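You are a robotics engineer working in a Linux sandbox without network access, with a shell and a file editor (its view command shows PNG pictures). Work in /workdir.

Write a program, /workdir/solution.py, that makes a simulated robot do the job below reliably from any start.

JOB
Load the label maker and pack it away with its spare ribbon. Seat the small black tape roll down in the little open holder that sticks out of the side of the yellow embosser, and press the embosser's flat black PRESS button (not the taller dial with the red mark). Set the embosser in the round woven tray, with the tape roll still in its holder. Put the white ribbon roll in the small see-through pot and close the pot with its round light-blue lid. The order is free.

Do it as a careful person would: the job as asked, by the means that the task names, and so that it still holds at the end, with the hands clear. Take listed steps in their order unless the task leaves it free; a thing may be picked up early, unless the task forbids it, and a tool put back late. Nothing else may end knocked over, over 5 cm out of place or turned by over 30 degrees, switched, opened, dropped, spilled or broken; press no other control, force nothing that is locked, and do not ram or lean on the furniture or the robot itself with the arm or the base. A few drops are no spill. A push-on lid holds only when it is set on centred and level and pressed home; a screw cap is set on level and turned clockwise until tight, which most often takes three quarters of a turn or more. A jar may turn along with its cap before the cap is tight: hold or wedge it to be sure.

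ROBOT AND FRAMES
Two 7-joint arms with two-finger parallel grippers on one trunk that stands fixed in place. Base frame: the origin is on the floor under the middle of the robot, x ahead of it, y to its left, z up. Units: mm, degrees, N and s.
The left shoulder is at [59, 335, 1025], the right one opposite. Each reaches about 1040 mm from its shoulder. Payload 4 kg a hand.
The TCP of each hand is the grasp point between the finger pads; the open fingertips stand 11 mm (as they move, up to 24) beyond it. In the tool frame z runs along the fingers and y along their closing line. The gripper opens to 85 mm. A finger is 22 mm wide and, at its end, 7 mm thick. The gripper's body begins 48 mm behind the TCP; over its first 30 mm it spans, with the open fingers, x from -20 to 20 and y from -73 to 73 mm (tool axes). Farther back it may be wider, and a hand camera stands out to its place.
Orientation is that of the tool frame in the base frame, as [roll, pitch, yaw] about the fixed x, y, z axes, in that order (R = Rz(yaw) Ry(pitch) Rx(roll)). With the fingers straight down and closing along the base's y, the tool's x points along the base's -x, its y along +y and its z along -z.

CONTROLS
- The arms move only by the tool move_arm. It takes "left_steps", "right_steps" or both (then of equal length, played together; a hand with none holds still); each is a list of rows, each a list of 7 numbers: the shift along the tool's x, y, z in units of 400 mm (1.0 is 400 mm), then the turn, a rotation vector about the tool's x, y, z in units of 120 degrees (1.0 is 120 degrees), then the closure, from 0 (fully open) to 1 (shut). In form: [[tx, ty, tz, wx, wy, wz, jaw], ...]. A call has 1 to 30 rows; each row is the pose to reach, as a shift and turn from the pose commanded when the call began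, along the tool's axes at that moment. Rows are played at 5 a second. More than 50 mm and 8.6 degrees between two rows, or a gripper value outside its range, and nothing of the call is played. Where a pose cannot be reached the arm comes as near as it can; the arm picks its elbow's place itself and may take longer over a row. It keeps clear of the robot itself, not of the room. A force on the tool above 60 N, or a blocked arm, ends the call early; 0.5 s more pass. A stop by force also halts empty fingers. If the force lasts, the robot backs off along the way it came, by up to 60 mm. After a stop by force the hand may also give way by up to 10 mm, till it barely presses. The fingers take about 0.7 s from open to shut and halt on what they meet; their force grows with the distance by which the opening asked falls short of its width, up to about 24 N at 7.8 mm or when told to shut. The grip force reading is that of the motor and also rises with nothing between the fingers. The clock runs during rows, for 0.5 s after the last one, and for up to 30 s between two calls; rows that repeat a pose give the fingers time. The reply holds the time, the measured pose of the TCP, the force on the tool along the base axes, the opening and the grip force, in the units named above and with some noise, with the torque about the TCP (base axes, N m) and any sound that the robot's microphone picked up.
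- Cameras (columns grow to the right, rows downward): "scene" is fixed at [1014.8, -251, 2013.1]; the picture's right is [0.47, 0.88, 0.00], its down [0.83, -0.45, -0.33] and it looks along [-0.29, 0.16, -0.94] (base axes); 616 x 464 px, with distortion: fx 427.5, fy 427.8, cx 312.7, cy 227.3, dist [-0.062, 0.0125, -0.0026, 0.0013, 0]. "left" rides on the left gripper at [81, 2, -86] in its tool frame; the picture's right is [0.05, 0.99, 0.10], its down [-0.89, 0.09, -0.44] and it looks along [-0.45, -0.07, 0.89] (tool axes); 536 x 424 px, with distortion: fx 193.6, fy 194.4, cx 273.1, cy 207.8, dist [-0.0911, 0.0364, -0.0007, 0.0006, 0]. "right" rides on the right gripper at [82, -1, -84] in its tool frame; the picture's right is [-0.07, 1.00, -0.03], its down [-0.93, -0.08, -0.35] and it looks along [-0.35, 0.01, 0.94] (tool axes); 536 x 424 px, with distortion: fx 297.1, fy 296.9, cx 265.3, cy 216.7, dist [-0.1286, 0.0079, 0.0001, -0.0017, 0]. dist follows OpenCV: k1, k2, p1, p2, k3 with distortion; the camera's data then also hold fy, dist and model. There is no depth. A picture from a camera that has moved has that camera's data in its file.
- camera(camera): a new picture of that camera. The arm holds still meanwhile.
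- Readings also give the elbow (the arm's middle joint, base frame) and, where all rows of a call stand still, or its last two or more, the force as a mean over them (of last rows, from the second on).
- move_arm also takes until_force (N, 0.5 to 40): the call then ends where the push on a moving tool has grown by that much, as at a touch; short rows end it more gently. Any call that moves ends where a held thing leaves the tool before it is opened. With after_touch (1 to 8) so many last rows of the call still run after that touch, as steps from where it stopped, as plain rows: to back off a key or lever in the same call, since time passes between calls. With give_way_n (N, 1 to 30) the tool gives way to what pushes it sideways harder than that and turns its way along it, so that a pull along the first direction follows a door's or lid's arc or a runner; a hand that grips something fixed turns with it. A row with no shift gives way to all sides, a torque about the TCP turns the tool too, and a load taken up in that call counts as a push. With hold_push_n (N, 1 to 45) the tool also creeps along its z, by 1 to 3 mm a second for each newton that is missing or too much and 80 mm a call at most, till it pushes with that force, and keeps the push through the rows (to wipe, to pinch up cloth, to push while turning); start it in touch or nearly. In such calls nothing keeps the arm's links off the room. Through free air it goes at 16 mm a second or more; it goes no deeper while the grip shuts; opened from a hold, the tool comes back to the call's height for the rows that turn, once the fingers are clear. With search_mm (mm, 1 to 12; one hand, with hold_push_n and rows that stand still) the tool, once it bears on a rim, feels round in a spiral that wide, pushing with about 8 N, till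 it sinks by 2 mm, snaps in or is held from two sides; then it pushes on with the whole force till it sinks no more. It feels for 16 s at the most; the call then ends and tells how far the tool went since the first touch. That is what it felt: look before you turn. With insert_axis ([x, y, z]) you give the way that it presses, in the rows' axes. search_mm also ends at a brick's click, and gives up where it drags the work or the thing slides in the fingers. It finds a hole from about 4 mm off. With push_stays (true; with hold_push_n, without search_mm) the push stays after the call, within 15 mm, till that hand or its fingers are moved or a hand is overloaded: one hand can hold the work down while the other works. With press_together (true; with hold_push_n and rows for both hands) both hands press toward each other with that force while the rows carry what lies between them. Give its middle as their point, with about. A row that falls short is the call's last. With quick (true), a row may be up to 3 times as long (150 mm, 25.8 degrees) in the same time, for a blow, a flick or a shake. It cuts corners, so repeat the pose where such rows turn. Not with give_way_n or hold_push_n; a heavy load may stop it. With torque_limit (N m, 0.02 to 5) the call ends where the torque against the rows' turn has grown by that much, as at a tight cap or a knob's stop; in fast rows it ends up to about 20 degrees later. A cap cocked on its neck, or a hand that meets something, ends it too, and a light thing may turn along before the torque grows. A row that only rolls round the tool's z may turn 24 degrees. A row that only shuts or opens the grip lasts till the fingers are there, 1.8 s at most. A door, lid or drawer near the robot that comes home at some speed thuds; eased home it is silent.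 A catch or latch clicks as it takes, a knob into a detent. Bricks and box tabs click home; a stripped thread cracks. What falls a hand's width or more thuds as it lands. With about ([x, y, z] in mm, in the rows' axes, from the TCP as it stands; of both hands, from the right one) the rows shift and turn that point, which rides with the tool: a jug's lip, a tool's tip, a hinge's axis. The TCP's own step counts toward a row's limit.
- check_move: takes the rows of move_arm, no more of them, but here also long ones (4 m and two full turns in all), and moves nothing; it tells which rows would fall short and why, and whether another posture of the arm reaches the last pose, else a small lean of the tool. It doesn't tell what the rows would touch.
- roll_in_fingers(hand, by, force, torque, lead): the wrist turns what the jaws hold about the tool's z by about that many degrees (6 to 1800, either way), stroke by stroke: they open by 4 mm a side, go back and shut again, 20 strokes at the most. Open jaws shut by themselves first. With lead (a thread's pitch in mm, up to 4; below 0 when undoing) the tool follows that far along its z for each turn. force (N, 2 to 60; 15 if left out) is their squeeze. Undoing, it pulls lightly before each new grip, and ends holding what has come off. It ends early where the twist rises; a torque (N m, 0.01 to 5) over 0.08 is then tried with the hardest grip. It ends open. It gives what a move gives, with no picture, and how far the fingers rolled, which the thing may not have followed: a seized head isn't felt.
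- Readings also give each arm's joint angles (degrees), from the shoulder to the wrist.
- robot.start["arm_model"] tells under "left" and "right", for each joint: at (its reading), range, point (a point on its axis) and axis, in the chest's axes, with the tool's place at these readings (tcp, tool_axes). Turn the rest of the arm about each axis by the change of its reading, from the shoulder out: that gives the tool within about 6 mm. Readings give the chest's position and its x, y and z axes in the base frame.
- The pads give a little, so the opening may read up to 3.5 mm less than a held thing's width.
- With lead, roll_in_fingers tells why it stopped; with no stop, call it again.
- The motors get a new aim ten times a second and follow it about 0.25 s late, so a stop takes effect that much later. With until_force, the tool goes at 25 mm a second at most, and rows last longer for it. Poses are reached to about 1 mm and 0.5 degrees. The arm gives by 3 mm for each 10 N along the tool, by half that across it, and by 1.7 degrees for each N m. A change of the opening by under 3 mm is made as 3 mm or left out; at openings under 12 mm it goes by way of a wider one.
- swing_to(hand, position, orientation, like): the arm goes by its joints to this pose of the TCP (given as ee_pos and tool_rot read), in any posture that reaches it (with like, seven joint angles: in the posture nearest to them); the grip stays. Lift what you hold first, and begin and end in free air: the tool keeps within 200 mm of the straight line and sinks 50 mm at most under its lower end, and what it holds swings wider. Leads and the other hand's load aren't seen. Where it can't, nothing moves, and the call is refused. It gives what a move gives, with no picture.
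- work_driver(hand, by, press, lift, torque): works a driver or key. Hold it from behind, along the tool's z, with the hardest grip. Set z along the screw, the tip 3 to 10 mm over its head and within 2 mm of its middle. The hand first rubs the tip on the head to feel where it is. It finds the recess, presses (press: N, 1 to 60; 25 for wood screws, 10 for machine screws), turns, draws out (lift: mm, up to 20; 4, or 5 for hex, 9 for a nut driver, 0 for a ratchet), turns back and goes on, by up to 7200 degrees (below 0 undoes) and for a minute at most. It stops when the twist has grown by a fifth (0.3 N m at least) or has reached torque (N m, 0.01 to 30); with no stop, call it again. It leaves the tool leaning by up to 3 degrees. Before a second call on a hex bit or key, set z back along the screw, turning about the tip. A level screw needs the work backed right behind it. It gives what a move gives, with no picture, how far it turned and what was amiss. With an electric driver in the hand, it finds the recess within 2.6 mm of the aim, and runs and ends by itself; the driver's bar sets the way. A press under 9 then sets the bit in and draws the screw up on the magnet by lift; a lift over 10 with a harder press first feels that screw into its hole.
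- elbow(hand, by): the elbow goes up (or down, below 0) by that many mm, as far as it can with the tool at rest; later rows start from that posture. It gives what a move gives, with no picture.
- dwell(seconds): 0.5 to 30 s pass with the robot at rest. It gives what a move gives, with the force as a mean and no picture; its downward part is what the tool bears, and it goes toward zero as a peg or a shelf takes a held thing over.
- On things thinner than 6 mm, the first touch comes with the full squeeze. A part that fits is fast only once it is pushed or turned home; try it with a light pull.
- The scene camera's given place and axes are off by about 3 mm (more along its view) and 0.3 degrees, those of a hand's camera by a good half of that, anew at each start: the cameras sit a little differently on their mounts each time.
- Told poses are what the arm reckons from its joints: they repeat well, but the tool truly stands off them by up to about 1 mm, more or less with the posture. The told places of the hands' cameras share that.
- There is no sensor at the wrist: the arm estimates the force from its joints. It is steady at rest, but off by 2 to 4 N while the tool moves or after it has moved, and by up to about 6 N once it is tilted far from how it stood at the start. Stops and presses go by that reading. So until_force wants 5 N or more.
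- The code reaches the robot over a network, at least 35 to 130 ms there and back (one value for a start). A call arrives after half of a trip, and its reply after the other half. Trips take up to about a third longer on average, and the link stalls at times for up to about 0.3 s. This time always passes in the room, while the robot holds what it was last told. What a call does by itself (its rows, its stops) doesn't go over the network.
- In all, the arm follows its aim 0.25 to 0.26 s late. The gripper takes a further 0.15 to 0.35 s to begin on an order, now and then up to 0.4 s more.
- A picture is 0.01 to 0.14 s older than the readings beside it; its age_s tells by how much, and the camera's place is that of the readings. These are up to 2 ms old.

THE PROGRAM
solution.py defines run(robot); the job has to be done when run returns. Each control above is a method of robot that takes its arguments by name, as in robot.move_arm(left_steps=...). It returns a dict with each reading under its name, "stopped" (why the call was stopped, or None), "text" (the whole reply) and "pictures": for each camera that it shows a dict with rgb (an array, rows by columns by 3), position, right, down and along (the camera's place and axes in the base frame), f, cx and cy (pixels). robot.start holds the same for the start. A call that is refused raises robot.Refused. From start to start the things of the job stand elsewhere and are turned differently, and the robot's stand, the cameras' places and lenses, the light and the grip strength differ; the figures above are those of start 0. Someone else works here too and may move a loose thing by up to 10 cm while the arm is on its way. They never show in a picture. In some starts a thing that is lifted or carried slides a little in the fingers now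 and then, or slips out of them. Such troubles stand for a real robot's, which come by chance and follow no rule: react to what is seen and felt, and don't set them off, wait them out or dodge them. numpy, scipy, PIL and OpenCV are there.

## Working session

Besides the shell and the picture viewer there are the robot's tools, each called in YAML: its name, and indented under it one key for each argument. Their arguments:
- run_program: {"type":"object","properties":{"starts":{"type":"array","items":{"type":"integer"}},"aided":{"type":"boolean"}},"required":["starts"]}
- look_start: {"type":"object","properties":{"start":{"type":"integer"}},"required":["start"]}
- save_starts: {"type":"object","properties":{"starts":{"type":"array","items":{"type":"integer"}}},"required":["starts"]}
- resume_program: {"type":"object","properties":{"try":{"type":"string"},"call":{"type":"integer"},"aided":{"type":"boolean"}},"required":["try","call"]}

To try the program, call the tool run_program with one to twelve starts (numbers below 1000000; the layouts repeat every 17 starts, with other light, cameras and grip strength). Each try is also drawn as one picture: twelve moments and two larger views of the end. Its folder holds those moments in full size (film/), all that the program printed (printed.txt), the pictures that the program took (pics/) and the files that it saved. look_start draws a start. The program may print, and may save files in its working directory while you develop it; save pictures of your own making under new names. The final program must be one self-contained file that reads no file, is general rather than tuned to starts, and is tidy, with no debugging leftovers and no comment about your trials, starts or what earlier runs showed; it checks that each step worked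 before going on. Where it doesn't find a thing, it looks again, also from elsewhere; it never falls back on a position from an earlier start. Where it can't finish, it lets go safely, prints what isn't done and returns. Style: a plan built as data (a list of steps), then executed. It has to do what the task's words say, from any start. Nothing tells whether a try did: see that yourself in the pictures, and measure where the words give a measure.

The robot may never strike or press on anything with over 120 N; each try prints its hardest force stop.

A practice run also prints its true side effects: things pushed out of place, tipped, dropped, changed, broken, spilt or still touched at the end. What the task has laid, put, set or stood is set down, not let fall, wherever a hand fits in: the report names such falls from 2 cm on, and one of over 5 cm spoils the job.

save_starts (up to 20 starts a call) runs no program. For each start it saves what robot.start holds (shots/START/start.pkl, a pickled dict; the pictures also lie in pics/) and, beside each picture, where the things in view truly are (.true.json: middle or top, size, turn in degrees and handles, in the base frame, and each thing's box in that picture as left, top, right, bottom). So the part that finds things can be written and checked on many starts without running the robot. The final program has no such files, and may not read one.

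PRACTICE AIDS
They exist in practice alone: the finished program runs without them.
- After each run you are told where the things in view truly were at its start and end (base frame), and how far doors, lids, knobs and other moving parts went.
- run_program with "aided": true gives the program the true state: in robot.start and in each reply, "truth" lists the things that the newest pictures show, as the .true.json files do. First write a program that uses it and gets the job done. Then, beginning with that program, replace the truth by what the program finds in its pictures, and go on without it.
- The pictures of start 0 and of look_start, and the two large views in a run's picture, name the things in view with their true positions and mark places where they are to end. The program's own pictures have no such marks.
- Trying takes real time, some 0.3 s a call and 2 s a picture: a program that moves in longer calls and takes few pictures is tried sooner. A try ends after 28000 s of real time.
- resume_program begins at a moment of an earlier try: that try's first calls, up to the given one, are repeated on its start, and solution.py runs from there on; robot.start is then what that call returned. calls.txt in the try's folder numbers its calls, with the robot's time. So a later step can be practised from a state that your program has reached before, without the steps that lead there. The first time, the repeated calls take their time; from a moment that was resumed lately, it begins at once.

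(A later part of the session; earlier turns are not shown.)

View /workdir/dev/g.png

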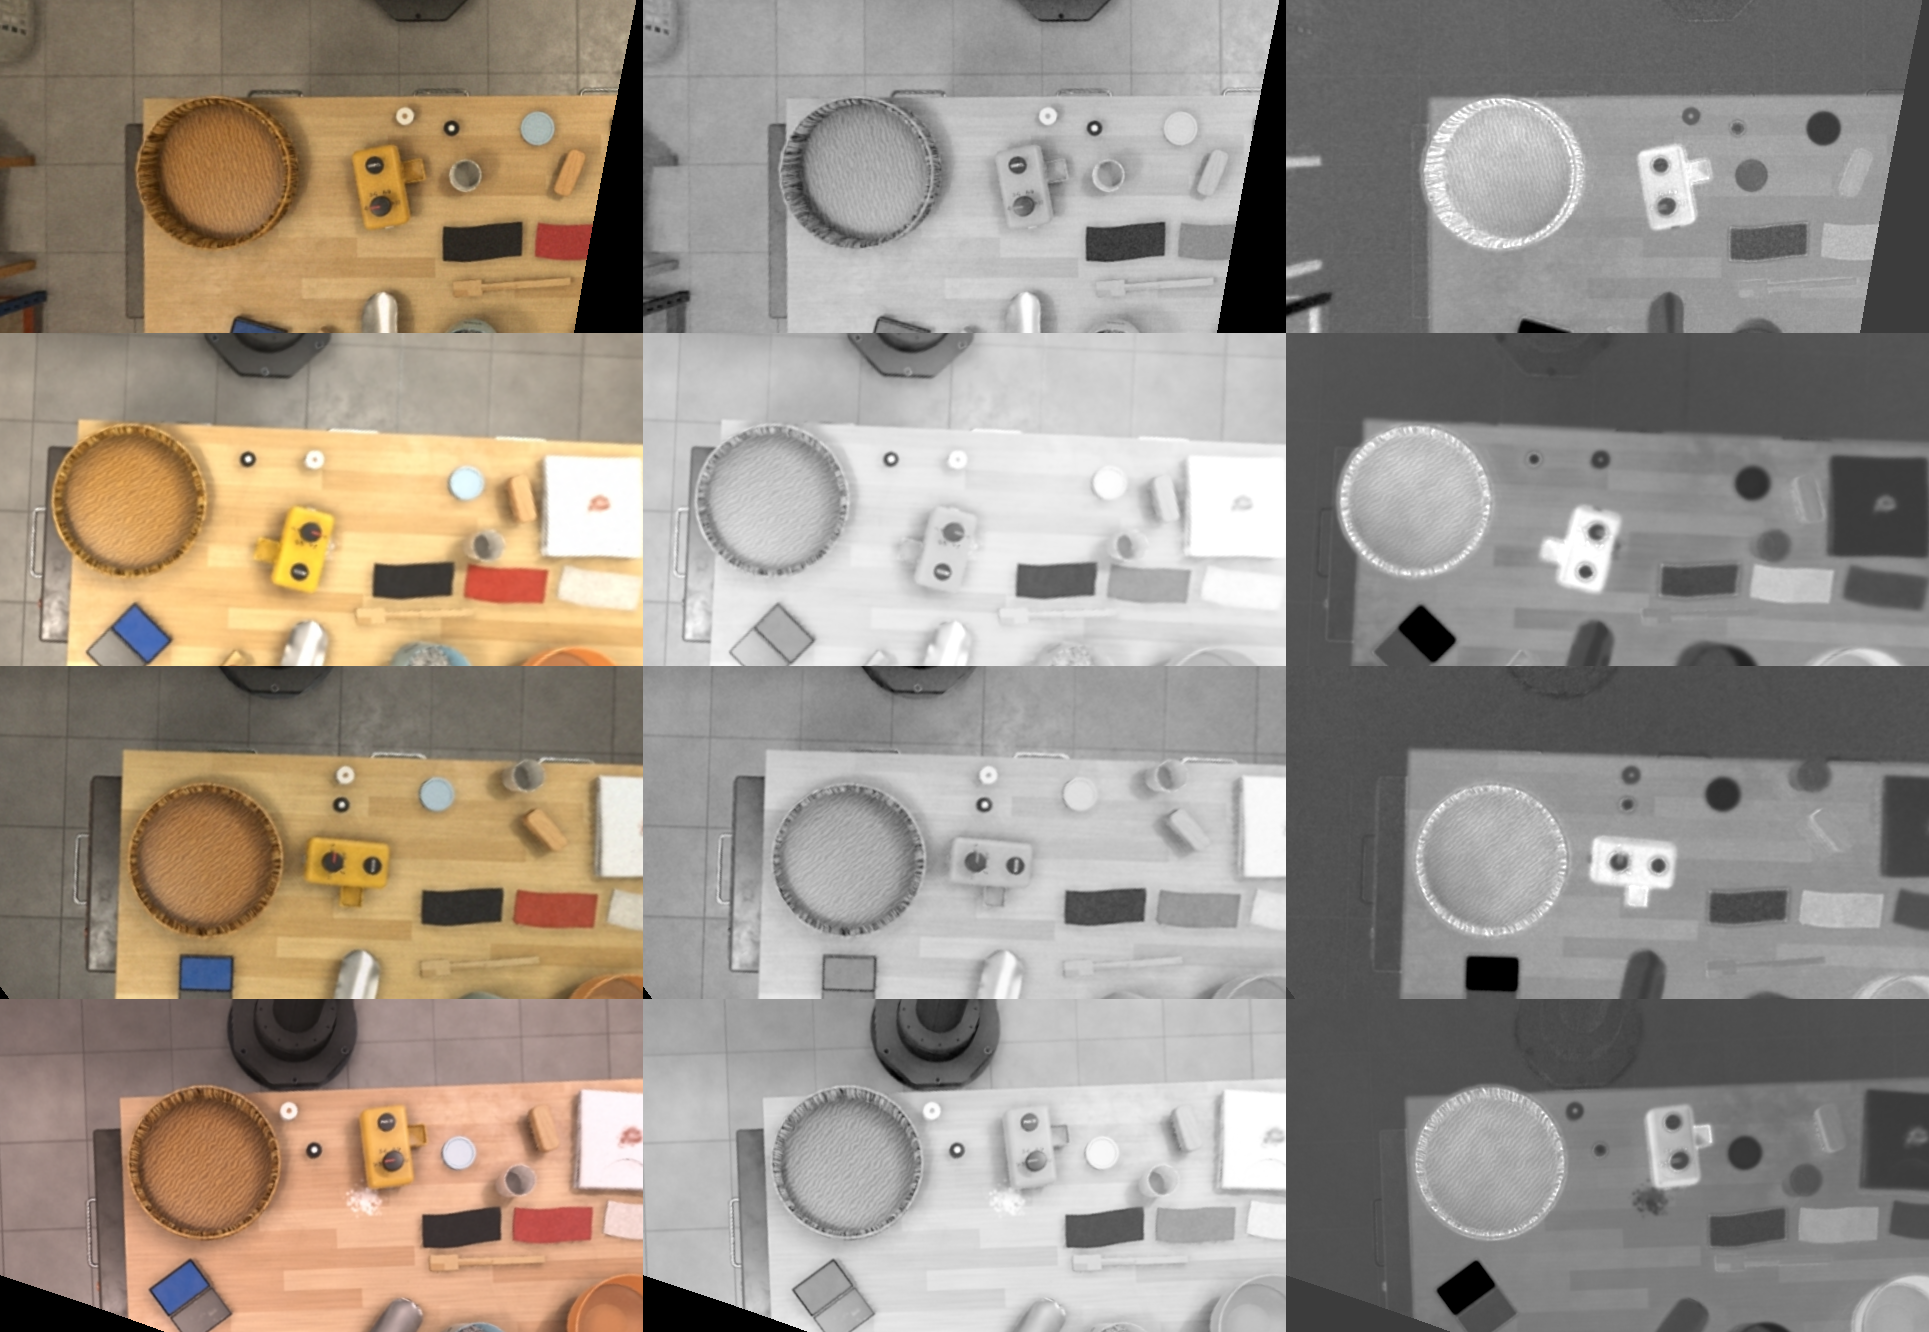

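```bash
cd /workdir && ls -la . src dev runs && cat src/a_head.py && cat src/b_see.py
```

```text
.:
total 52
drwxr-xr-x  8 agent agent  4096 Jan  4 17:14 .
drwxr-xr-x 22 root  root   4096 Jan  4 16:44 ..
drwxr-xr-x  2 agent agent  4096 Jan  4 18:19 dev
drwxr-xr-x  2 agent agent  4096 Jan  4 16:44 pics
drwxr-xr-x  9 agent agent  4096 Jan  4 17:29 runs
drwxr-xr-x 82 agent agent  4096 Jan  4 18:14 shots
-rw-r--r--  1 agent agent 19284 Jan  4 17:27 solution.py
drwxr-xr-x  2 agent agent  4096 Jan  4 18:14 src
drwxr-xr-x  3 agent agent  4096 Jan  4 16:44 start0

dev:
total 19712
drwxr-xr-x 2 agent agent    4096 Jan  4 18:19 .
drwxr-xr-x 8 agent agent    4096 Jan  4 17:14 ..
-rw-r--r-- 1 agent agent     996 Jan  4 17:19 aid.py
-rw-r--r-- 1 agent agent    2861 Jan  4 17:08 base.py
-rw-r--r-- 1 agent agent     823 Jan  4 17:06 cam.py
-rw-r--r-- 1 agent agent 2684205 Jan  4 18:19 g.png
-rw-r--r-- 1 agent agent     659 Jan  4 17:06 grid.py
-rw-r--r-- 1 agent agent     901 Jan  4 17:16 lib.py
-rw-r--r-- 1 agent agent 3415984 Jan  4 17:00 m0.png
-rw-r--r-- 1 agent agent 3530371 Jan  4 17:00 m1.png
-rw-r--r-- 1 agent agent 3495412 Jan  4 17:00 m2.png
-rw-r--r-- 1 agent agent 3418913 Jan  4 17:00 m3.png
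-rw-r--r-- 1 agent agent 3561185 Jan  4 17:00 m4.png
-rw-r--r-- 1 agent agent     452 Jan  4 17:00 mont.py
-rw-r--r-- 1 agent agent     693 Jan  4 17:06 t1.py
-rw-r--r-- 1 agent agent     985 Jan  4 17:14 t2.py
-rw-r--r-- 1 agent agent     899 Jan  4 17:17 t3.py
-rw-r--r-- 1 agent agent    1145 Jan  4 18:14 t4.py
-rw-r--r-- 1 agent agent     460 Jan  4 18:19 t5.py
-rw-r--r-- 1 agent agent     540 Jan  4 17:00 tab.py
-rw-r--r-- 1 agent agent    1776 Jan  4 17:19 x1.py
-rw-r--r-- 1 agent agent    3161 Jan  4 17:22 x2.py
-rw-r--r-- 1 agent agent    1711 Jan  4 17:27 x3.py

runs:
total 36
drwxr-xr-x 9 agent agent 4096 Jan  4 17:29 .
drwxr-xr-x 8 agent agent 4096 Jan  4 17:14 ..
drwxr-xr-x 4 agent agent 4096 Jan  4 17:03 002_start0
drwxr-xr-x 4 agent agent 4096 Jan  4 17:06 003_start0
drwxr-xr-x 4 agent agent 4096 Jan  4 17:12 004_start14
drwxr-xr-x 4 agent agent 4096 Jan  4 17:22 005_start0
drwxr-xr-x 4 agent agent 4096 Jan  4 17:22 005_start5
drwxr-xr-x 4 agent agent 4096 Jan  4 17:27 006_start14
drwxr-xr-x 4 agent agent 4096 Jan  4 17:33 007_start14

src:
total 40
drwxr-xr-x 2 agent agent 4096 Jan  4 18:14 .
drwxr-xr-x 8 agent agent 4096 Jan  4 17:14 ..
-rw-r--r-- 1 agent agent 6967 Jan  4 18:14 a_head.py
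-rw-r--r-- 1 agent agent 7715 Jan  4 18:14 b_see.py
-rw-r--r-- 1 agent agent 4675 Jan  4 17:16 c_rig.py
-rw-r--r-- 1 agent agent 4915 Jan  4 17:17 d_plan.py
"""Load the label maker, set it in the tray, and shut the spare ribbon in its pot."""
from collections import namedtuple

import cv2
import numpy as np
from scipy import ndimage
from scipy.spatial.transform import Rotation

HANDS = ("left", "right")
UP = np.array([0.0, 0.0, 1.0])

# Shapes of the things, in mm; heights count from the thing's foot.
RADIUS = {"tape": 16.0, "ribbon": 17.5, "lid": 35.0, "pot": 31.0, "tray": 153.0}
HEIGHT = {"tape": 12.0, "ribbon": 20.0, "lid": 9.6, "pot": 47.3, "tray": 48.0, "embosser": 45.0}
TRAY_FLOOR, TRAY_FLOOR_RADIUS = 5.3, 128.0
# The embosser's own frame: origin under the body's middle, x to the holder, y to the button.
BODY_HALF = np.array([45.0, 77.0])
HOLDER_AT, HOLDER_HALF, HOLDER_RIM = np.array([66.0, 17.0]), 22.0, 19.0
BUTTON_AT, BUTTON_RADIUS, BUTTON_TOP = np.array([0.0, 42.0]), 18.0, 52.0
DIAL_AT, DIAL_RADIUS, DIAL_TOP = np.array([0.0, -38.0]), 19.0, 67.0


class Setback(Exception):
    """A step did not go as meant and has to be taken up again."""


# ---------------------------------------------------------------- geometry

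def turn_z(degrees):
    return Rotation.from_euler("z", degrees, degrees=True).as_matrix()


def heading(degrees):
    return turn_z(degrees)[:, 0]


def bearing(vector):
    return np.degrees(np.arctan2(vector[1], vector[0]))


def wrap(degrees):
    return (degrees + 180.0) % 360.0 - 180.0


def norm(vectors):
    return np.linalg.norm(vectors, axis=-1)


def unit(vectors):
    return vectors / np.maximum(norm(vectors), 1e-9)[..., None]


def apart(a, b):
    """Distance between two places as seen from above."""
    return norm(a[..., :2] - b[..., :2])


def at_height(place, z):
    return np.array([place[0], place[1], z], float)


def leaning(azimuth, lean):
    """Tool axes with a level closing line, the fingers and the camera toward the azimuth."""
    pitch = Rotation.from_euler("y", lean, degrees=True).as_matrix()
    return turn_z(azimuth) @ np.diag([1.0, -1.0, -1.0]) @ pitch


class Place(namedtuple("Place", "foot yaw", defaults=(0.0,))):
    """Where a thing stands: the middle of its foot, and its turn in degrees."""

    def point(self, offset, height=0.0):
        return self.foot + turn_z(self.yaw) @ at_height(offset, height)

    def local(self, points):
        return (points - self.foot) @ turn_z(self.yaw)


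def tip_length(gap):
    """How far the fingertips stand beyond the TCP: they swing on links as the jaws move."""
    return np.sqrt(57.15 ** 2 - (gap / 2 - 6.0) ** 2) - 32.8


def hand_points(gap):
    """Points on the skin of the gripper, its camera and the wrist, in tool axes."""
    tip, inner = tip_length(gap), gap / 2
    sections = [(tip, 11, inner, inner + 7.5), (tip - 14, 11, inner, inner + 8),
                (tip - 30, 13, inner, inner + 18), (tip - 44, 19, inner + 6, inner + 21),
                (tip - 48, 13, inner + 20, inner + 38), (-48, 20, 0, 22 + 0.2 * gap),
                (-48, 12, 30, 53 + 0.27 * gap), (-66, 12, 30, 63 + 0.13 * gap), (-80, 34, 0, 42),
                (-110, 36, 0, 36), (-150, 36, 0, 36), (-220, 40, 0, 40), (-310, 48, 0, 48)]
    points = [(x, side * y, z) for z, half, near, far in sections for x in (-half, 0, half)
              for y in (near, (near + far) / 2, far) for side in (-1, 1)]
    points += [(x, y, z) for x, z in ((62, -88), (98, -72), (112, -100)) for y in (-24, 0, 24)]
    return np.unique(np.array(points, float), axis=0)


def outside(sideways, above):
    """Distance to an upright solid, from the distances beside it and above it."""
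    beyond = np.hypot(np.maximum(sideways, 0), np.maximum(above, 0))
    return beyond + np.minimum(np.maximum(sideways, above), 0)


def distance_to(name, place, points):
    """Distance from each point to a thing; below zero inside it."""
    local = place.local(points)
    flat, z = local[..., :2], local[..., 2]
    if name == "embosser":
        return np.min([
            outside((np.abs(flat) - BODY_HALF).max(-1), z - HEIGHT[name]),
            outside((np.abs(flat - HOLDER_AT) - HOLDER_HALF).max(-1), z - HOLDER_RIM),
            outside(norm(flat - BUTTON_AT) - BUTTON_RADIUS, z - BUTTON_TOP),
            outside(norm(flat - DIAL_AT) - DIAL_RADIUS, z - DIAL_TOP)], axis=0)
    if name == "tray":
        wall = np.interp(z, [0, HEIGHT[name]], [TRAY_FLOOR_RADIUS + 9, RADIUS[name] - 7])
        return outside(np.abs(norm(flat) - wall) - 8, z - HEIGHT[name])
    return outside(norm(flat) - RADIUS[name], z - HEIGHT[name])


def clearance(points, things):
    """Least distance from a set of points (last axis but one) to any of the things."""
    least = np.full(points.shape[:-2], 100.0)
    for name, place in things.items():
        least = np.minimum(least, distance_to(name, place, points).min(-1))
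    return least


class Reach:
    """What one arm can reach with its elbow up."""

    def __init__(self, start, hand):
        model = start["arm_model"][hand]
        joints = np.array(model["point"], float)
        self.shoulder = start["chest position"] + at_height(joints[0], joints[1, 2]) @ start["chest axes"]
        self.upper = norm(joints[3] - joints[1])
        self.fore = norm(joints[5] - joints[3])
        self.tool = norm(np.array(model["tcp"]) - joints[5])
        self.longest = self.upper + self.fore - 8.0

    def margin(self, position, axes):
        """Room left to the arm's limits (mm or degrees); below zero the pose is out of reach."""
        finger = axes[..., :, 2]
        wrist = position - self.tool * finger - self.shoulder
        span = norm(wrist)
        out = unit(wrist)
        lift = unit(UP - out * out[..., 2:])
        cosine = np.clip((self.fore ** 2 + span ** 2 - self.upper ** 2) / (2 * self.fore * span), -1, 1)
        cosine, sine = cosine[..., None], np.sqrt(1 - cosine ** 2)[..., None]
        forearm, under = cosine * out - sine * lift, -sine * out - cosine * lift
        along = (forearm * finger).sum(-1)[..., None]

        def angle(a, b):
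            return np.degrees(np.arccos(np.clip((unit(a) * b).sum(-1), -1, 1)))

        bend = angle(forearm, finger)
        twist = angle(finger - along * forearm, under)
        roll = angle(forearm - along * finger, axes[..., :, 0])
        return np.min([self.longest - span, 2 * (113 - bend), 2 * (bend - 12), 140 - twist, 150 - roll], axis=0)

    def eased(self, position, axes, spare=4.0):
        """The tool axes, leant toward the shoulder just as far as the position needs."""
        home = self.shoulder - position
        distance, back = norm(home), -axes[:, 2]
        cosine = (distance ** 2 + self.tool ** 2 - (self.longest - spare) ** 2) / (2 * distance * self.tool)
        excess = np.arccos(np.clip(back @ unit(home), -1, 1)) - np.arccos(np.clip(cosine, -1, 1))
        if excess <= 0:
            return axes
        return Rotation.from_rotvec(unit(np.cross(back, home)) * excess).as_matrix() @ axes

    def azimuth(self, position):
        return bearing(position - self.shoulder)


# ---------------------------------------------------------------- seeing

LIGHT, YELLOW, RED = range(3)
WORK_AREA = (np.array([440.0, -640.0]), np.array([1000.0, 540.0]))
GRID = 2.0


def circle(count):
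    angles = np.arange(count) * 2 * np.pi / count
    return np.column_stack([np.cos(angles), np.sin(angles), np.zeros(count)])


class View:
    """A picture as brightness, yellowness and redness, looked up by place in the room."""

    def __init__(self, picture):
        self.picture = picture
        self.position = np.array(picture["position"], float)
        self.axes = np.column_stack([picture["right"], picture["down"], picture["along"]])
        red, green, blue = np.moveaxis(np.asarray(picture["rgb"], np.float32), 2, 0)
        warm = (red + green) / 2
        self.layers = np.dstack([np.log((red + green + blue) / 3 + 20), (warm - blue) / (warm + blue + 30),
                                 (red - 2 * green + blue) / (red + green + blue + 30)])

    def project(self, points):
        ray = (points - self.position) @ self.axes
        x, y = np.moveaxis(ray[..., :2] / np.maximum(ray[..., 2:], 1.0), -1, 0)
        r2 = x * x + y * y
        k1, k2, p1, p2, k3 = self.picture.get("dist", np.zeros(5))
        inner = np.minimum(r2, 2.0)
        gain = 1 + inner * (k1 + inner * (k2 + inner * k3))
        u = x * gain + (2 * p1 * x * y + p2 * (r2 + 2 * x * x)) * (r2 < 2.0)
        v = y * gain + (p1 * (r2 + 2 * y * y) + 2 * p2 * x * y) * (r2 < 2.0)
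        focal = self.picture["f"]
        return np.stack([self.picture["cx"] + focal * u,
                         self.picture["cy"] + self.picture.get("fy", focal) * v], -1)

    def hide(self, points):
        """Blank out what lies behind a convex body."""
        hull = cv2.convexHull(np.clip(self.project(points), -4000, 4000).astype(np.int32))
        mask = cv2.fillConvexPoly(np.zeros(self.layers.shape[:2], np.uint8), hull, 1)
        self.layers[cv2.dilate(mask, np.ones((7, 7), np.uint8)) > 0] = np.nan

    def sample(self, points):
        pixels = np.clip(self.project(points), -100, 4000).astype(np.float32)
        return cv2.remap(self.layers, pixels, None, cv2.INTER_LINEAR, borderValue=(np.nan,) * 3)


class Map:
    """A view laid flat on a level plane, with rings of samples round each of its points."""

    def __init__(self, view, area, z, margin=50, grid=GRID):
        self.grid, self.pad = grid, int(margin / grid) + 1
        xs, ys = (low + grid * np.arange(-self.pad, int((high - low) / grid) + 1 + self.pad)
                  for low, high in zip(*area))
        points = np.dstack([*np.meshgrid(xs, ys, indexing="ij"), np.full((len(xs), len(ys)), z)])
        self.layers = np.mean([view.sample(points + 0.4 * grid * d) for d in circle(4)], axis=0)
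        self.points = self.moved(points, 0, 0)

    def moved(self, image, i, j):
        return image[self.pad + i:image.shape[0] - self.pad + i, self.pad + j:image.shape[1] - self.pad + j]

    def ring(self, layer, radius, count=12):
        image = self.layers[..., layer] if np.isscalar(layer) else layer
        steps = np.rint(circle(count)[:, :2] * radius / self.grid).astype(int)
        return np.array([self.moved(image, i, j) for i, j in steps])

    def peaks(self, score, count):
        score = cv2.blur(np.nan_to_num(score, nan=-1.0).astype(np.float32), (2, 2), anchor=(0, 0))
        tops = np.argwhere(score == ndimage.maximum_filter(score, 13))
        tops = sorted(map(tuple, tops), key=lambda at: -score[at])[:count]
        return [(self.points[at] + [self.grid / 2, self.grid / 2, 0], float(score[at])) for at in tops]


def most(contrast, spare):
    """The contrast that holds all round a ring, but for a few spare directions."""
    return np.sort(np.nan_to_num(contrast, nan=-0.05), axis=0)[spare]


def tape_score(flat):
    band = flat.ring(LIGHT, 11)
    plain = flat.ring(YELLOW, 24) - flat.ring(YELLOW, 11)
    return np.min([most(flat.ring(LIGHT, 1) - band, 2) / 0.25, most(plain, 4) / 0.06,
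                   most(flat.ring(YELLOW, 24) - flat.ring(YELLOW, 1), 4) / 0.04], axis=0)


def ribbon_score(flat):
    band = flat.ring(YELLOW, 12)
    return np.min([most(flat.ring(YELLOW, 1) - band, 1) / 0.03, most(flat.ring(YELLOW, 26) - band, 3) / 0.05,
                   (most(flat.ring(LIGHT, 12) - flat.ring(LIGHT, 26), 5) + 0.2) / 0.15], axis=0)


def disc_contrast(flat, radius, spare):
    inside = np.fmax.reduce([flat.ring(YELLOW, share * radius) for share in (0.2, 0.5, 0.82)])
    return most(flat.ring(YELLOW, radius + 7) - inside, spare)


def lid_score(flat):
    light = np.concatenate([flat.ring(LIGHT, 8), flat.ring(LIGHT, 22)])
    uneven = most(light, 21) + most(-light, 21)
    pale = most(flat.ring(LIGHT, 20) - flat.ring(LIGHT, 48), 6)
    return disc_contrast(flat, RADIUS["lid"], 3) / 0.1 - 2 * uneven + 4 * np.minimum(pale + 0.15, 0)


def pot_score(flat):
    pale = most(flat.ring(LIGHT, 28) - flat.ring(LIGHT, 42), 5)
    return disc_contrast(flat, RADIUS["pot"], 3) / 0.05 + 5 * np.minimum(pale + 0.15, 0)


SCORES = {"tape": tape_score, "ribbon": ribbon_score, "lid": lid_score, "pot": pot_score}


def spot_round(view, name, area, floor):
    flat = Map(view, area, floor + HEIGHT[name])
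    return [(Place(at_height(point, floor)), score) for point, score in flat.peaks(SCORES[name](flat), 5)]


def spot_tray(view, area, floor):
    """The tray's woven wall is a wide ring that is darker and rougher than its floor."""
    flat = Map(view, area, floor + 38, margin=170, grid=4.0)
    light = flat.layers[..., LIGHT]
    mean = ndimage.convolve(light, np.full((3, 3), 1 / 9))
    rough = ndimage.convolve(np.abs(light - mean), np.full((3, 3), 1 / 9))
    woven = 3 * rough - mean
    wall = flat.ring(woven, 142, 32)
    score = most(wall - flat.ring(woven, 105, 32), 9) / 0.2
    return [(Place(at_height(point, floor)), value) for point, value in flat.peaks(score, 2)]


def spot_embosser(view, area, floor):
    """Two dull discs on yellow, the right way apart; the red mark and the holder tell which is which."""
    discs = []
    for top in (BUTTON_TOP - 2, DIAL_TOP - 9):
        flat = Map(view, (area[0] - 45, area[1] + 45), floor + top)
        discs.append(flat.peaks(most(flat.ring(YELLOW, 28) - flat.ring(YELLOW, 13), 3), 5))
    found = []
    patch = np.array([radius * circle(16) for radius in (3, 6, 9, 12)])
    for button, button_score in discs[0]:
        for dial, dial_score in discs[1]:
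            if abs(apart(button, dial) - norm(BUTTON_AT - DIAL_AT)) > 12:
                continue
            yaw = wrap(bearing(button - dial) - 90)
            middle = Place(at_height((button + dial) / 2, floor), yaw)
            place = Place(middle.point(-(BUTTON_AT + DIAL_AT) / 2), yaw)
            red, other, holder, bare = (
                np.nan_to_num(view.sample(place.point(offset, top) + patch)[..., layer])
                for offset, top, layer in ((DIAL_AT, DIAL_TOP, RED), (BUTTON_AT, BUTTON_TOP, RED),
                                           (HOLDER_AT + [6, 0], HOLDER_RIM, YELLOW),
                                           (-HOLDER_AT - [6, 0], HOLDER_RIM, YELLOW)))
            sense = 2 * (np.percentile(red, 96) - np.percentile(other, 96)) + holder.mean() - bare.mean()
            found.append((place, min(button_score, dial_score) / 0.22 + np.clip(2 * sense, -0.5, 0.2)))
    return sorted(found, key=lambda item: -item[1])


def spot(view, name, area, floor):
    """Likely places of a thing, the best first, with scores that pass 1 for a good likeness."""
    if name == "tray":
        return spot_tray(view, area, floor)
    if name == "embosser":
        return spot_embosser(view, area, floor)
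    return spot_round(view, name, area, floor)
```

```bash
cd /workdir && cat src/c_rig.py src/d_plan.py && cat dev/lib.py dev/aid.py
```

```text
# ---------------------------------------------------------------- moving

NEUTRAL = leaning(0, 25)
PARK = {"left": np.array([420.0, 410.0, 1110.0]), "right": np.array([420.0, -410.0, 1110.0])}
PARK_POSTURE = [0, 0, 0, 95, 0, 60, 0]
ROWS_PER_CALL = 30


class Rig:
    """The two arms, moved in base coordinates."""

    def __init__(self, robot):
        self.robot = robot
        self.reply = robot.start
        self.reach = {hand: Reach(robot.start, hand) for hand in HANDS}
        self.aim = {hand: self.pose(hand) for hand in HANDS}
        self.jaws = {hand: min(85.0, self.gap(hand)) for hand in HANDS}

    def pose(self, hand):
        axes = Rotation.from_euler("xyz", self.reply[hand + "_tool_rot"], degrees=True).as_matrix()
        return np.array(self.reply[hand + "_ee_pos"], float), axes

    def gap(self, hand):
        return float(self.reply[hand + "_finger_gap"])

    def force(self, hand):
        return np.array(self.reply[hand + "_wrist_force"], float)

    def view(self, camera):
        return View(self.robot.camera(camera=camera)["pictures"][camera])

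    def rest(self, seconds=0.5):
        self.reply = self.robot.dwell(seconds=seconds)

    def swing_home(self, hand):
        angles = Rotation.from_matrix(NEUTRAL).as_euler("xyz", degrees=True)
        self.reply = self.robot.swing_to(hand=hand, position=PARK[hand].tolist(),
                                         orientation=angles.tolist(), like=PARK_POSTURE)
        self.aim[hand] = self.pose(hand) if self.reply["stopped"] else (PARK[hand], NEUTRAL)

    def play(self, paths, **options):
        """Play a list of poses for each hand given; True if all were reached."""
        count = len(next(iter(paths.values())))
        for first in range(0, count, ROWS_PER_CALL):
            rows = {}
            for hand, path in paths.items():
                origin, frame = self.aim[hand]
                part = path[first:first + ROWS_PER_CALL]
                rows[hand + "_steps"] = [
                    np.r_[(position - origin) @ frame / 400,
                          Rotation.from_matrix(frame.T @ axes).as_rotvec(degrees=True) / 120,
                          np.clip(1 - self.jaws[hand] / 85, 0, 1)].tolist() for position, axes in part]
                self.aim[hand] = part[-1]
            self.reply = self.robot.move_arm(**rows, **options)
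            if self.reply["stopped"] or "out of reach" in self.reply["text"]:
                for hand in paths:
                    position, axes = self.pose(hand)
                    asked = self.aim[hand][1]
                    kept = Rotation.from_matrix(axes.T @ asked).magnitude() < np.radians(1.5)
                    self.aim[hand] = position, asked if kept else axes
                return False
        return True

    def route(self, hand, position, axes, count):
        """A straight way there, with the camera never turning through the wrist's far side."""
        origin, frame = self.aim[hand]
        first, last = (Rotation.from_matrix(NEUTRAL.T @ r).as_rotvec() for r in (frame, axes))
        path = []
        for share in np.arange(1, count) / count:
            point = origin + share * (position - origin)
            turned = NEUTRAL @ Rotation.from_rotvec(first + share * (last - first)).as_matrix()
            path.append((point, self.reach[hand].eased(point, turned, spare=-2.0)))
        return path + [(position, axes)]

    def move_all(self, goals, step=35.0, hold=0, **options):
        """Move hands together to (position, axes), by about `step` mm a row."""
        count = max(1, *(int(np.ceil(norm(goal[0] - self.aim[hand][0]) / step)) for hand, goal in goals.items()))
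        while True:
            paths = {hand: self.route(hand, *goal, count) for hand, goal in goals.items()}
            turns = [Rotation.from_matrix([axes for _, axes in [self.aim[hand]] + path])
                     for hand, path in paths.items()]
            widest = np.degrees(max((r[:-1].inv() * r[1:]).magnitude().max() for r in turns))
            if widest <= 7.5:
                return self.play({hand: path + path[-1:] * hold for hand, path in paths.items()}, **options)
            if count > 400:
                raise Setback("a pose lies out of reach")
            count = int(np.ceil(count * widest / 7.0))

    def move(self, hand, position, axes=None, **options):
        return self.move_all({hand: (position, self.aim[hand][1] if axes is None else axes)}, **options)

    def shift(self, hand, by, **options):
        return self.move(hand, self.aim[hand][0] + by, **options)

    def set_jaws(self, hand, gap):
        self.jaws[hand] = gap
        self.play({hand: [self.aim[hand]] * 3})


# ---------------------------------------------------------------- planning

CARRY_LIFT, TURN_LIFT = 62.0, 12.0
STAND_OFF = 8.0


def wall_holds(normal):
    """Poses in which shut fingers lay an edge flat on one wall of the embosser, in its own frame."""
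    along = np.cross(UP, normal)
    wall = normal * (np.abs(normal[:2]) @ BODY_HALF)
    positions, frames, merits = [], [], []
    for swing in np.radians(np.arange(-70, 71, 10)):
        for lean in np.radians(np.arange(20, 66, 5)):
            z = -np.cos(lean) * UP - np.sin(lean) * (np.cos(swing) * normal + np.sin(swing) * along)
            if -z @ normal < 0.33:
                continue
            edge = unit(np.cross(normal, z))
            inward = np.cross(edge, z)
            for x, depth, half_edge in ((edge, 7.5, 11), (-edge, 7.5, 11), (inward, 11, 7.5)):
                height = max(25.0, HOLDER_RIM + 5 + half_edge * abs(edge[2]) + 2 * depth * max(inward[2], 0))
                if normal[0] < 0.5:
                    height = 26.0
                positions.append(wall + height * UP - depth * inward - tip_length(0) * z)
                frames.append(np.column_stack([x, np.cross(z, x), z]))
                merits.append(half_edge - 11 - 2 * max(0, height - 28))
    return np.array(positions), np.array(frames), np.array(merits)


def seat_axes(reach, embosser):
    """The most upright tool axes that lower a roll into the holder, and how awkward they are."""
    point = embosser.point(HOLDER_AT, HOLDER_RIM)
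    options = [(lean + 0.5 * abs(skew), leaning(embosser.yaw + 180 + skew, lean))
               for lean in range(6, 41, 2) for skew in (-12, -6, 0, 6, 12)]
    costs, frames = (np.array(column) for column in zip(*options))
    position = point - tip_length(30) * frames[:, :, 2]
    margin = np.minimum(reach.margin(position, frames) - 8, reach.margin(position + 50 * UP, frames))
    costs = costs + np.where(margin < 0, 40 - margin, 0)
    return frames[costs.argmin()], costs.min()


def in_tray(things):
    return apart(things["embosser"].foot, things["tray"].foot) < TRAY_FLOOR_RADIUS - BODY_HALF[0]


def plan_carry(reaches, things):
    """Choose two opposite walls, a hold on each, and a place in the tray that shows the holder to the arm."""
    source, tray = things["embosser"], things["tray"]
    others = {name: place for name, place in things.items() if name != "embosser"}
    lift = TURN_LIFT if in_tray(things) else CARRY_LIFT
    skin = hand_points(0.0)
    behind_tip = skin[:, 2] < tip_length(0) - 20

    def rate(reach, place, positions, frames, points, normal):
        turn = turn_z(place.yaw)
        position, axes = place.foot + positions @ turn.T, turn @ frames
        raised = position + lift * UP
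        margin = np.minimum(reach.margin(position, axes), reach.margin(raised, axes))
        room = clearance(place.foot + (points + STAND_OFF * normal) @ turn.T, others)
        return np.minimum(0.5 * np.minimum(margin - 25, 0) + 5 * np.minimum(margin, 0),
                          np.minimum(room - 12, 0) + 5 * np.minimum(room - 2, 0))

    goals = []
    for yaw in source.yaw + np.arange(-100, 101, 10):
        for toward in (140, 180, 225, 270):
            middle = tray.foot + TRAY_FLOOR * UP + 20 * heading(toward)
            goal = Place(middle - turn_z(yaw) @ [6.0, 3.0, 0.0], yaw)
            awkward = min(seat_axes(reaches["right"], goal)[1], 45)
            goals.append((goal, 0.5 * awkward + 0.5 * max(0, abs(wrap(yaw - 180)) - 90) + 0.05 * abs(yaw - source.yaw)))

    best_score, best = -np.inf, None
    for quarter in (0, 90, 180, 270):
        if heading(source.yaw + quarter)[1] < 0.3:
            continue
        choices = {}
        for hand, normal in zip(HANDS, (heading(quarter), -heading(quarter))):
            positions, frames, merits = wall_holds(normal)
            points = positions[:, None] + skin @ frames.transpose(0, 2, 1)
            own = clearance(points[:, behind_tip], {"embosser": Place(np.zeros(3))})
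            merits = merits + 5 * np.minimum(own - 3, 0) + 2 * np.minimum((points @ normal).min(-1) - 16, 0)
            at_source = rate(reaches[hand], source, positions, frames, points, normal)
            keep = np.argsort(-(merits + at_source))[:60]
            choices[hand] = (positions[keep], frames[keep], points[keep], normal), merits[keep], at_source[keep]
        for goal, cost in goals:
            if heading(goal.yaw + quarter)[1] < 0.2:
                continue
            score, holds = -cost, {}
            for hand, (shape, merits, at_source) in choices.items():
                scores = merits + np.minimum(at_source, rate(reaches[hand], goal, *shape))
                score += scores.max()
                holds[hand] = shape[0][scores.argmax()], shape[1][scores.argmax()], shape[3]
            if score > best_score:
                best_score, best = score, (goal, holds, lift)
    return (*best, best_score)

import glob,json,pickle,sys,time
def source(parts='abcdef'):
    return '\n'.join(open(f).read().rstrip('\n')+'\n' for f in sorted(glob.glob('/workdir/src/*.py')) if f.split('/')[-1][0] in parts)
exec(compile(source(),'src','exec'))
NAMES={'embossing tape roll':'tape','ribbon roll':'ribbon','lid':'lid','weaning pot':'pot','seagrass tray':'tray','tape embosser':'embosser'}
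def to_places(t):
    o={}
    for x in t:
        n=NAMES.get(x['name'])
        if n:
            p=Place(at_height(x['centre'],x['foot_top_z'][0]),x['yaw'])
            if n=='embosser': p=Place(p.point([-21.5,3]),p.yaw)
            o[n]=p
    return o
def truth(s):
    o={}
    for f in glob.glob('/workdir/shots/*/pics/000_*.true.json'):
        if int(f.split('/')[3])%17==s%17: o.update(to_places(json.load(open(f))['things']))
    return o
def start(s): return pickle.load(open(f'/workdir/shots/{s}/start.pkl','rb'))

NAMES={'embossing tape roll':'tape','ribbon roll':'ribbon','lid':'lid','weaning pot':'pot','seagrass tray':'tray','tape embosser':'embosser'}
RAW={}
def to_places(t):
    o={}
    for x in t:
        n=NAMES.get(x['name'])
        if n:
            RAW[n]=x
            p=Place(at_height(x['centre'],x['foot_top_z'][0]),x['yaw'])
            if n=='embosser': p=Place(p.point([-21.5,3]),p.yaw)
            o[n]=p
    return o
def show(rig,tag,hands=HANDS):
    r=rig.reply
    print(tag,'t',r['time_s'],*[f"| {h[0]} d{np.round(rig.pose(h)[0]-rig.aim[h][0],1)} F{r[h+'_wrist_force']} g{r[h+'_finger_gap']}" for h in hands],(r['stopped'] or '')[:90],[l for l in r['text'].split('\n') if not l.startswith(('left_','right_','time','chest','stopped')) and 'joints allow' not in l])
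def tru(rig,T,n=None,cam='scene'):
    RAW.pop(n,None)
    T.update(to_places(rig.robot.camera(camera=cam)['truth']))
    if n: print('   TRUE',n,{k:RAW.get(n,{}).get(k) for k in ('centre','yaw','tilt','foot_top_z')})
```

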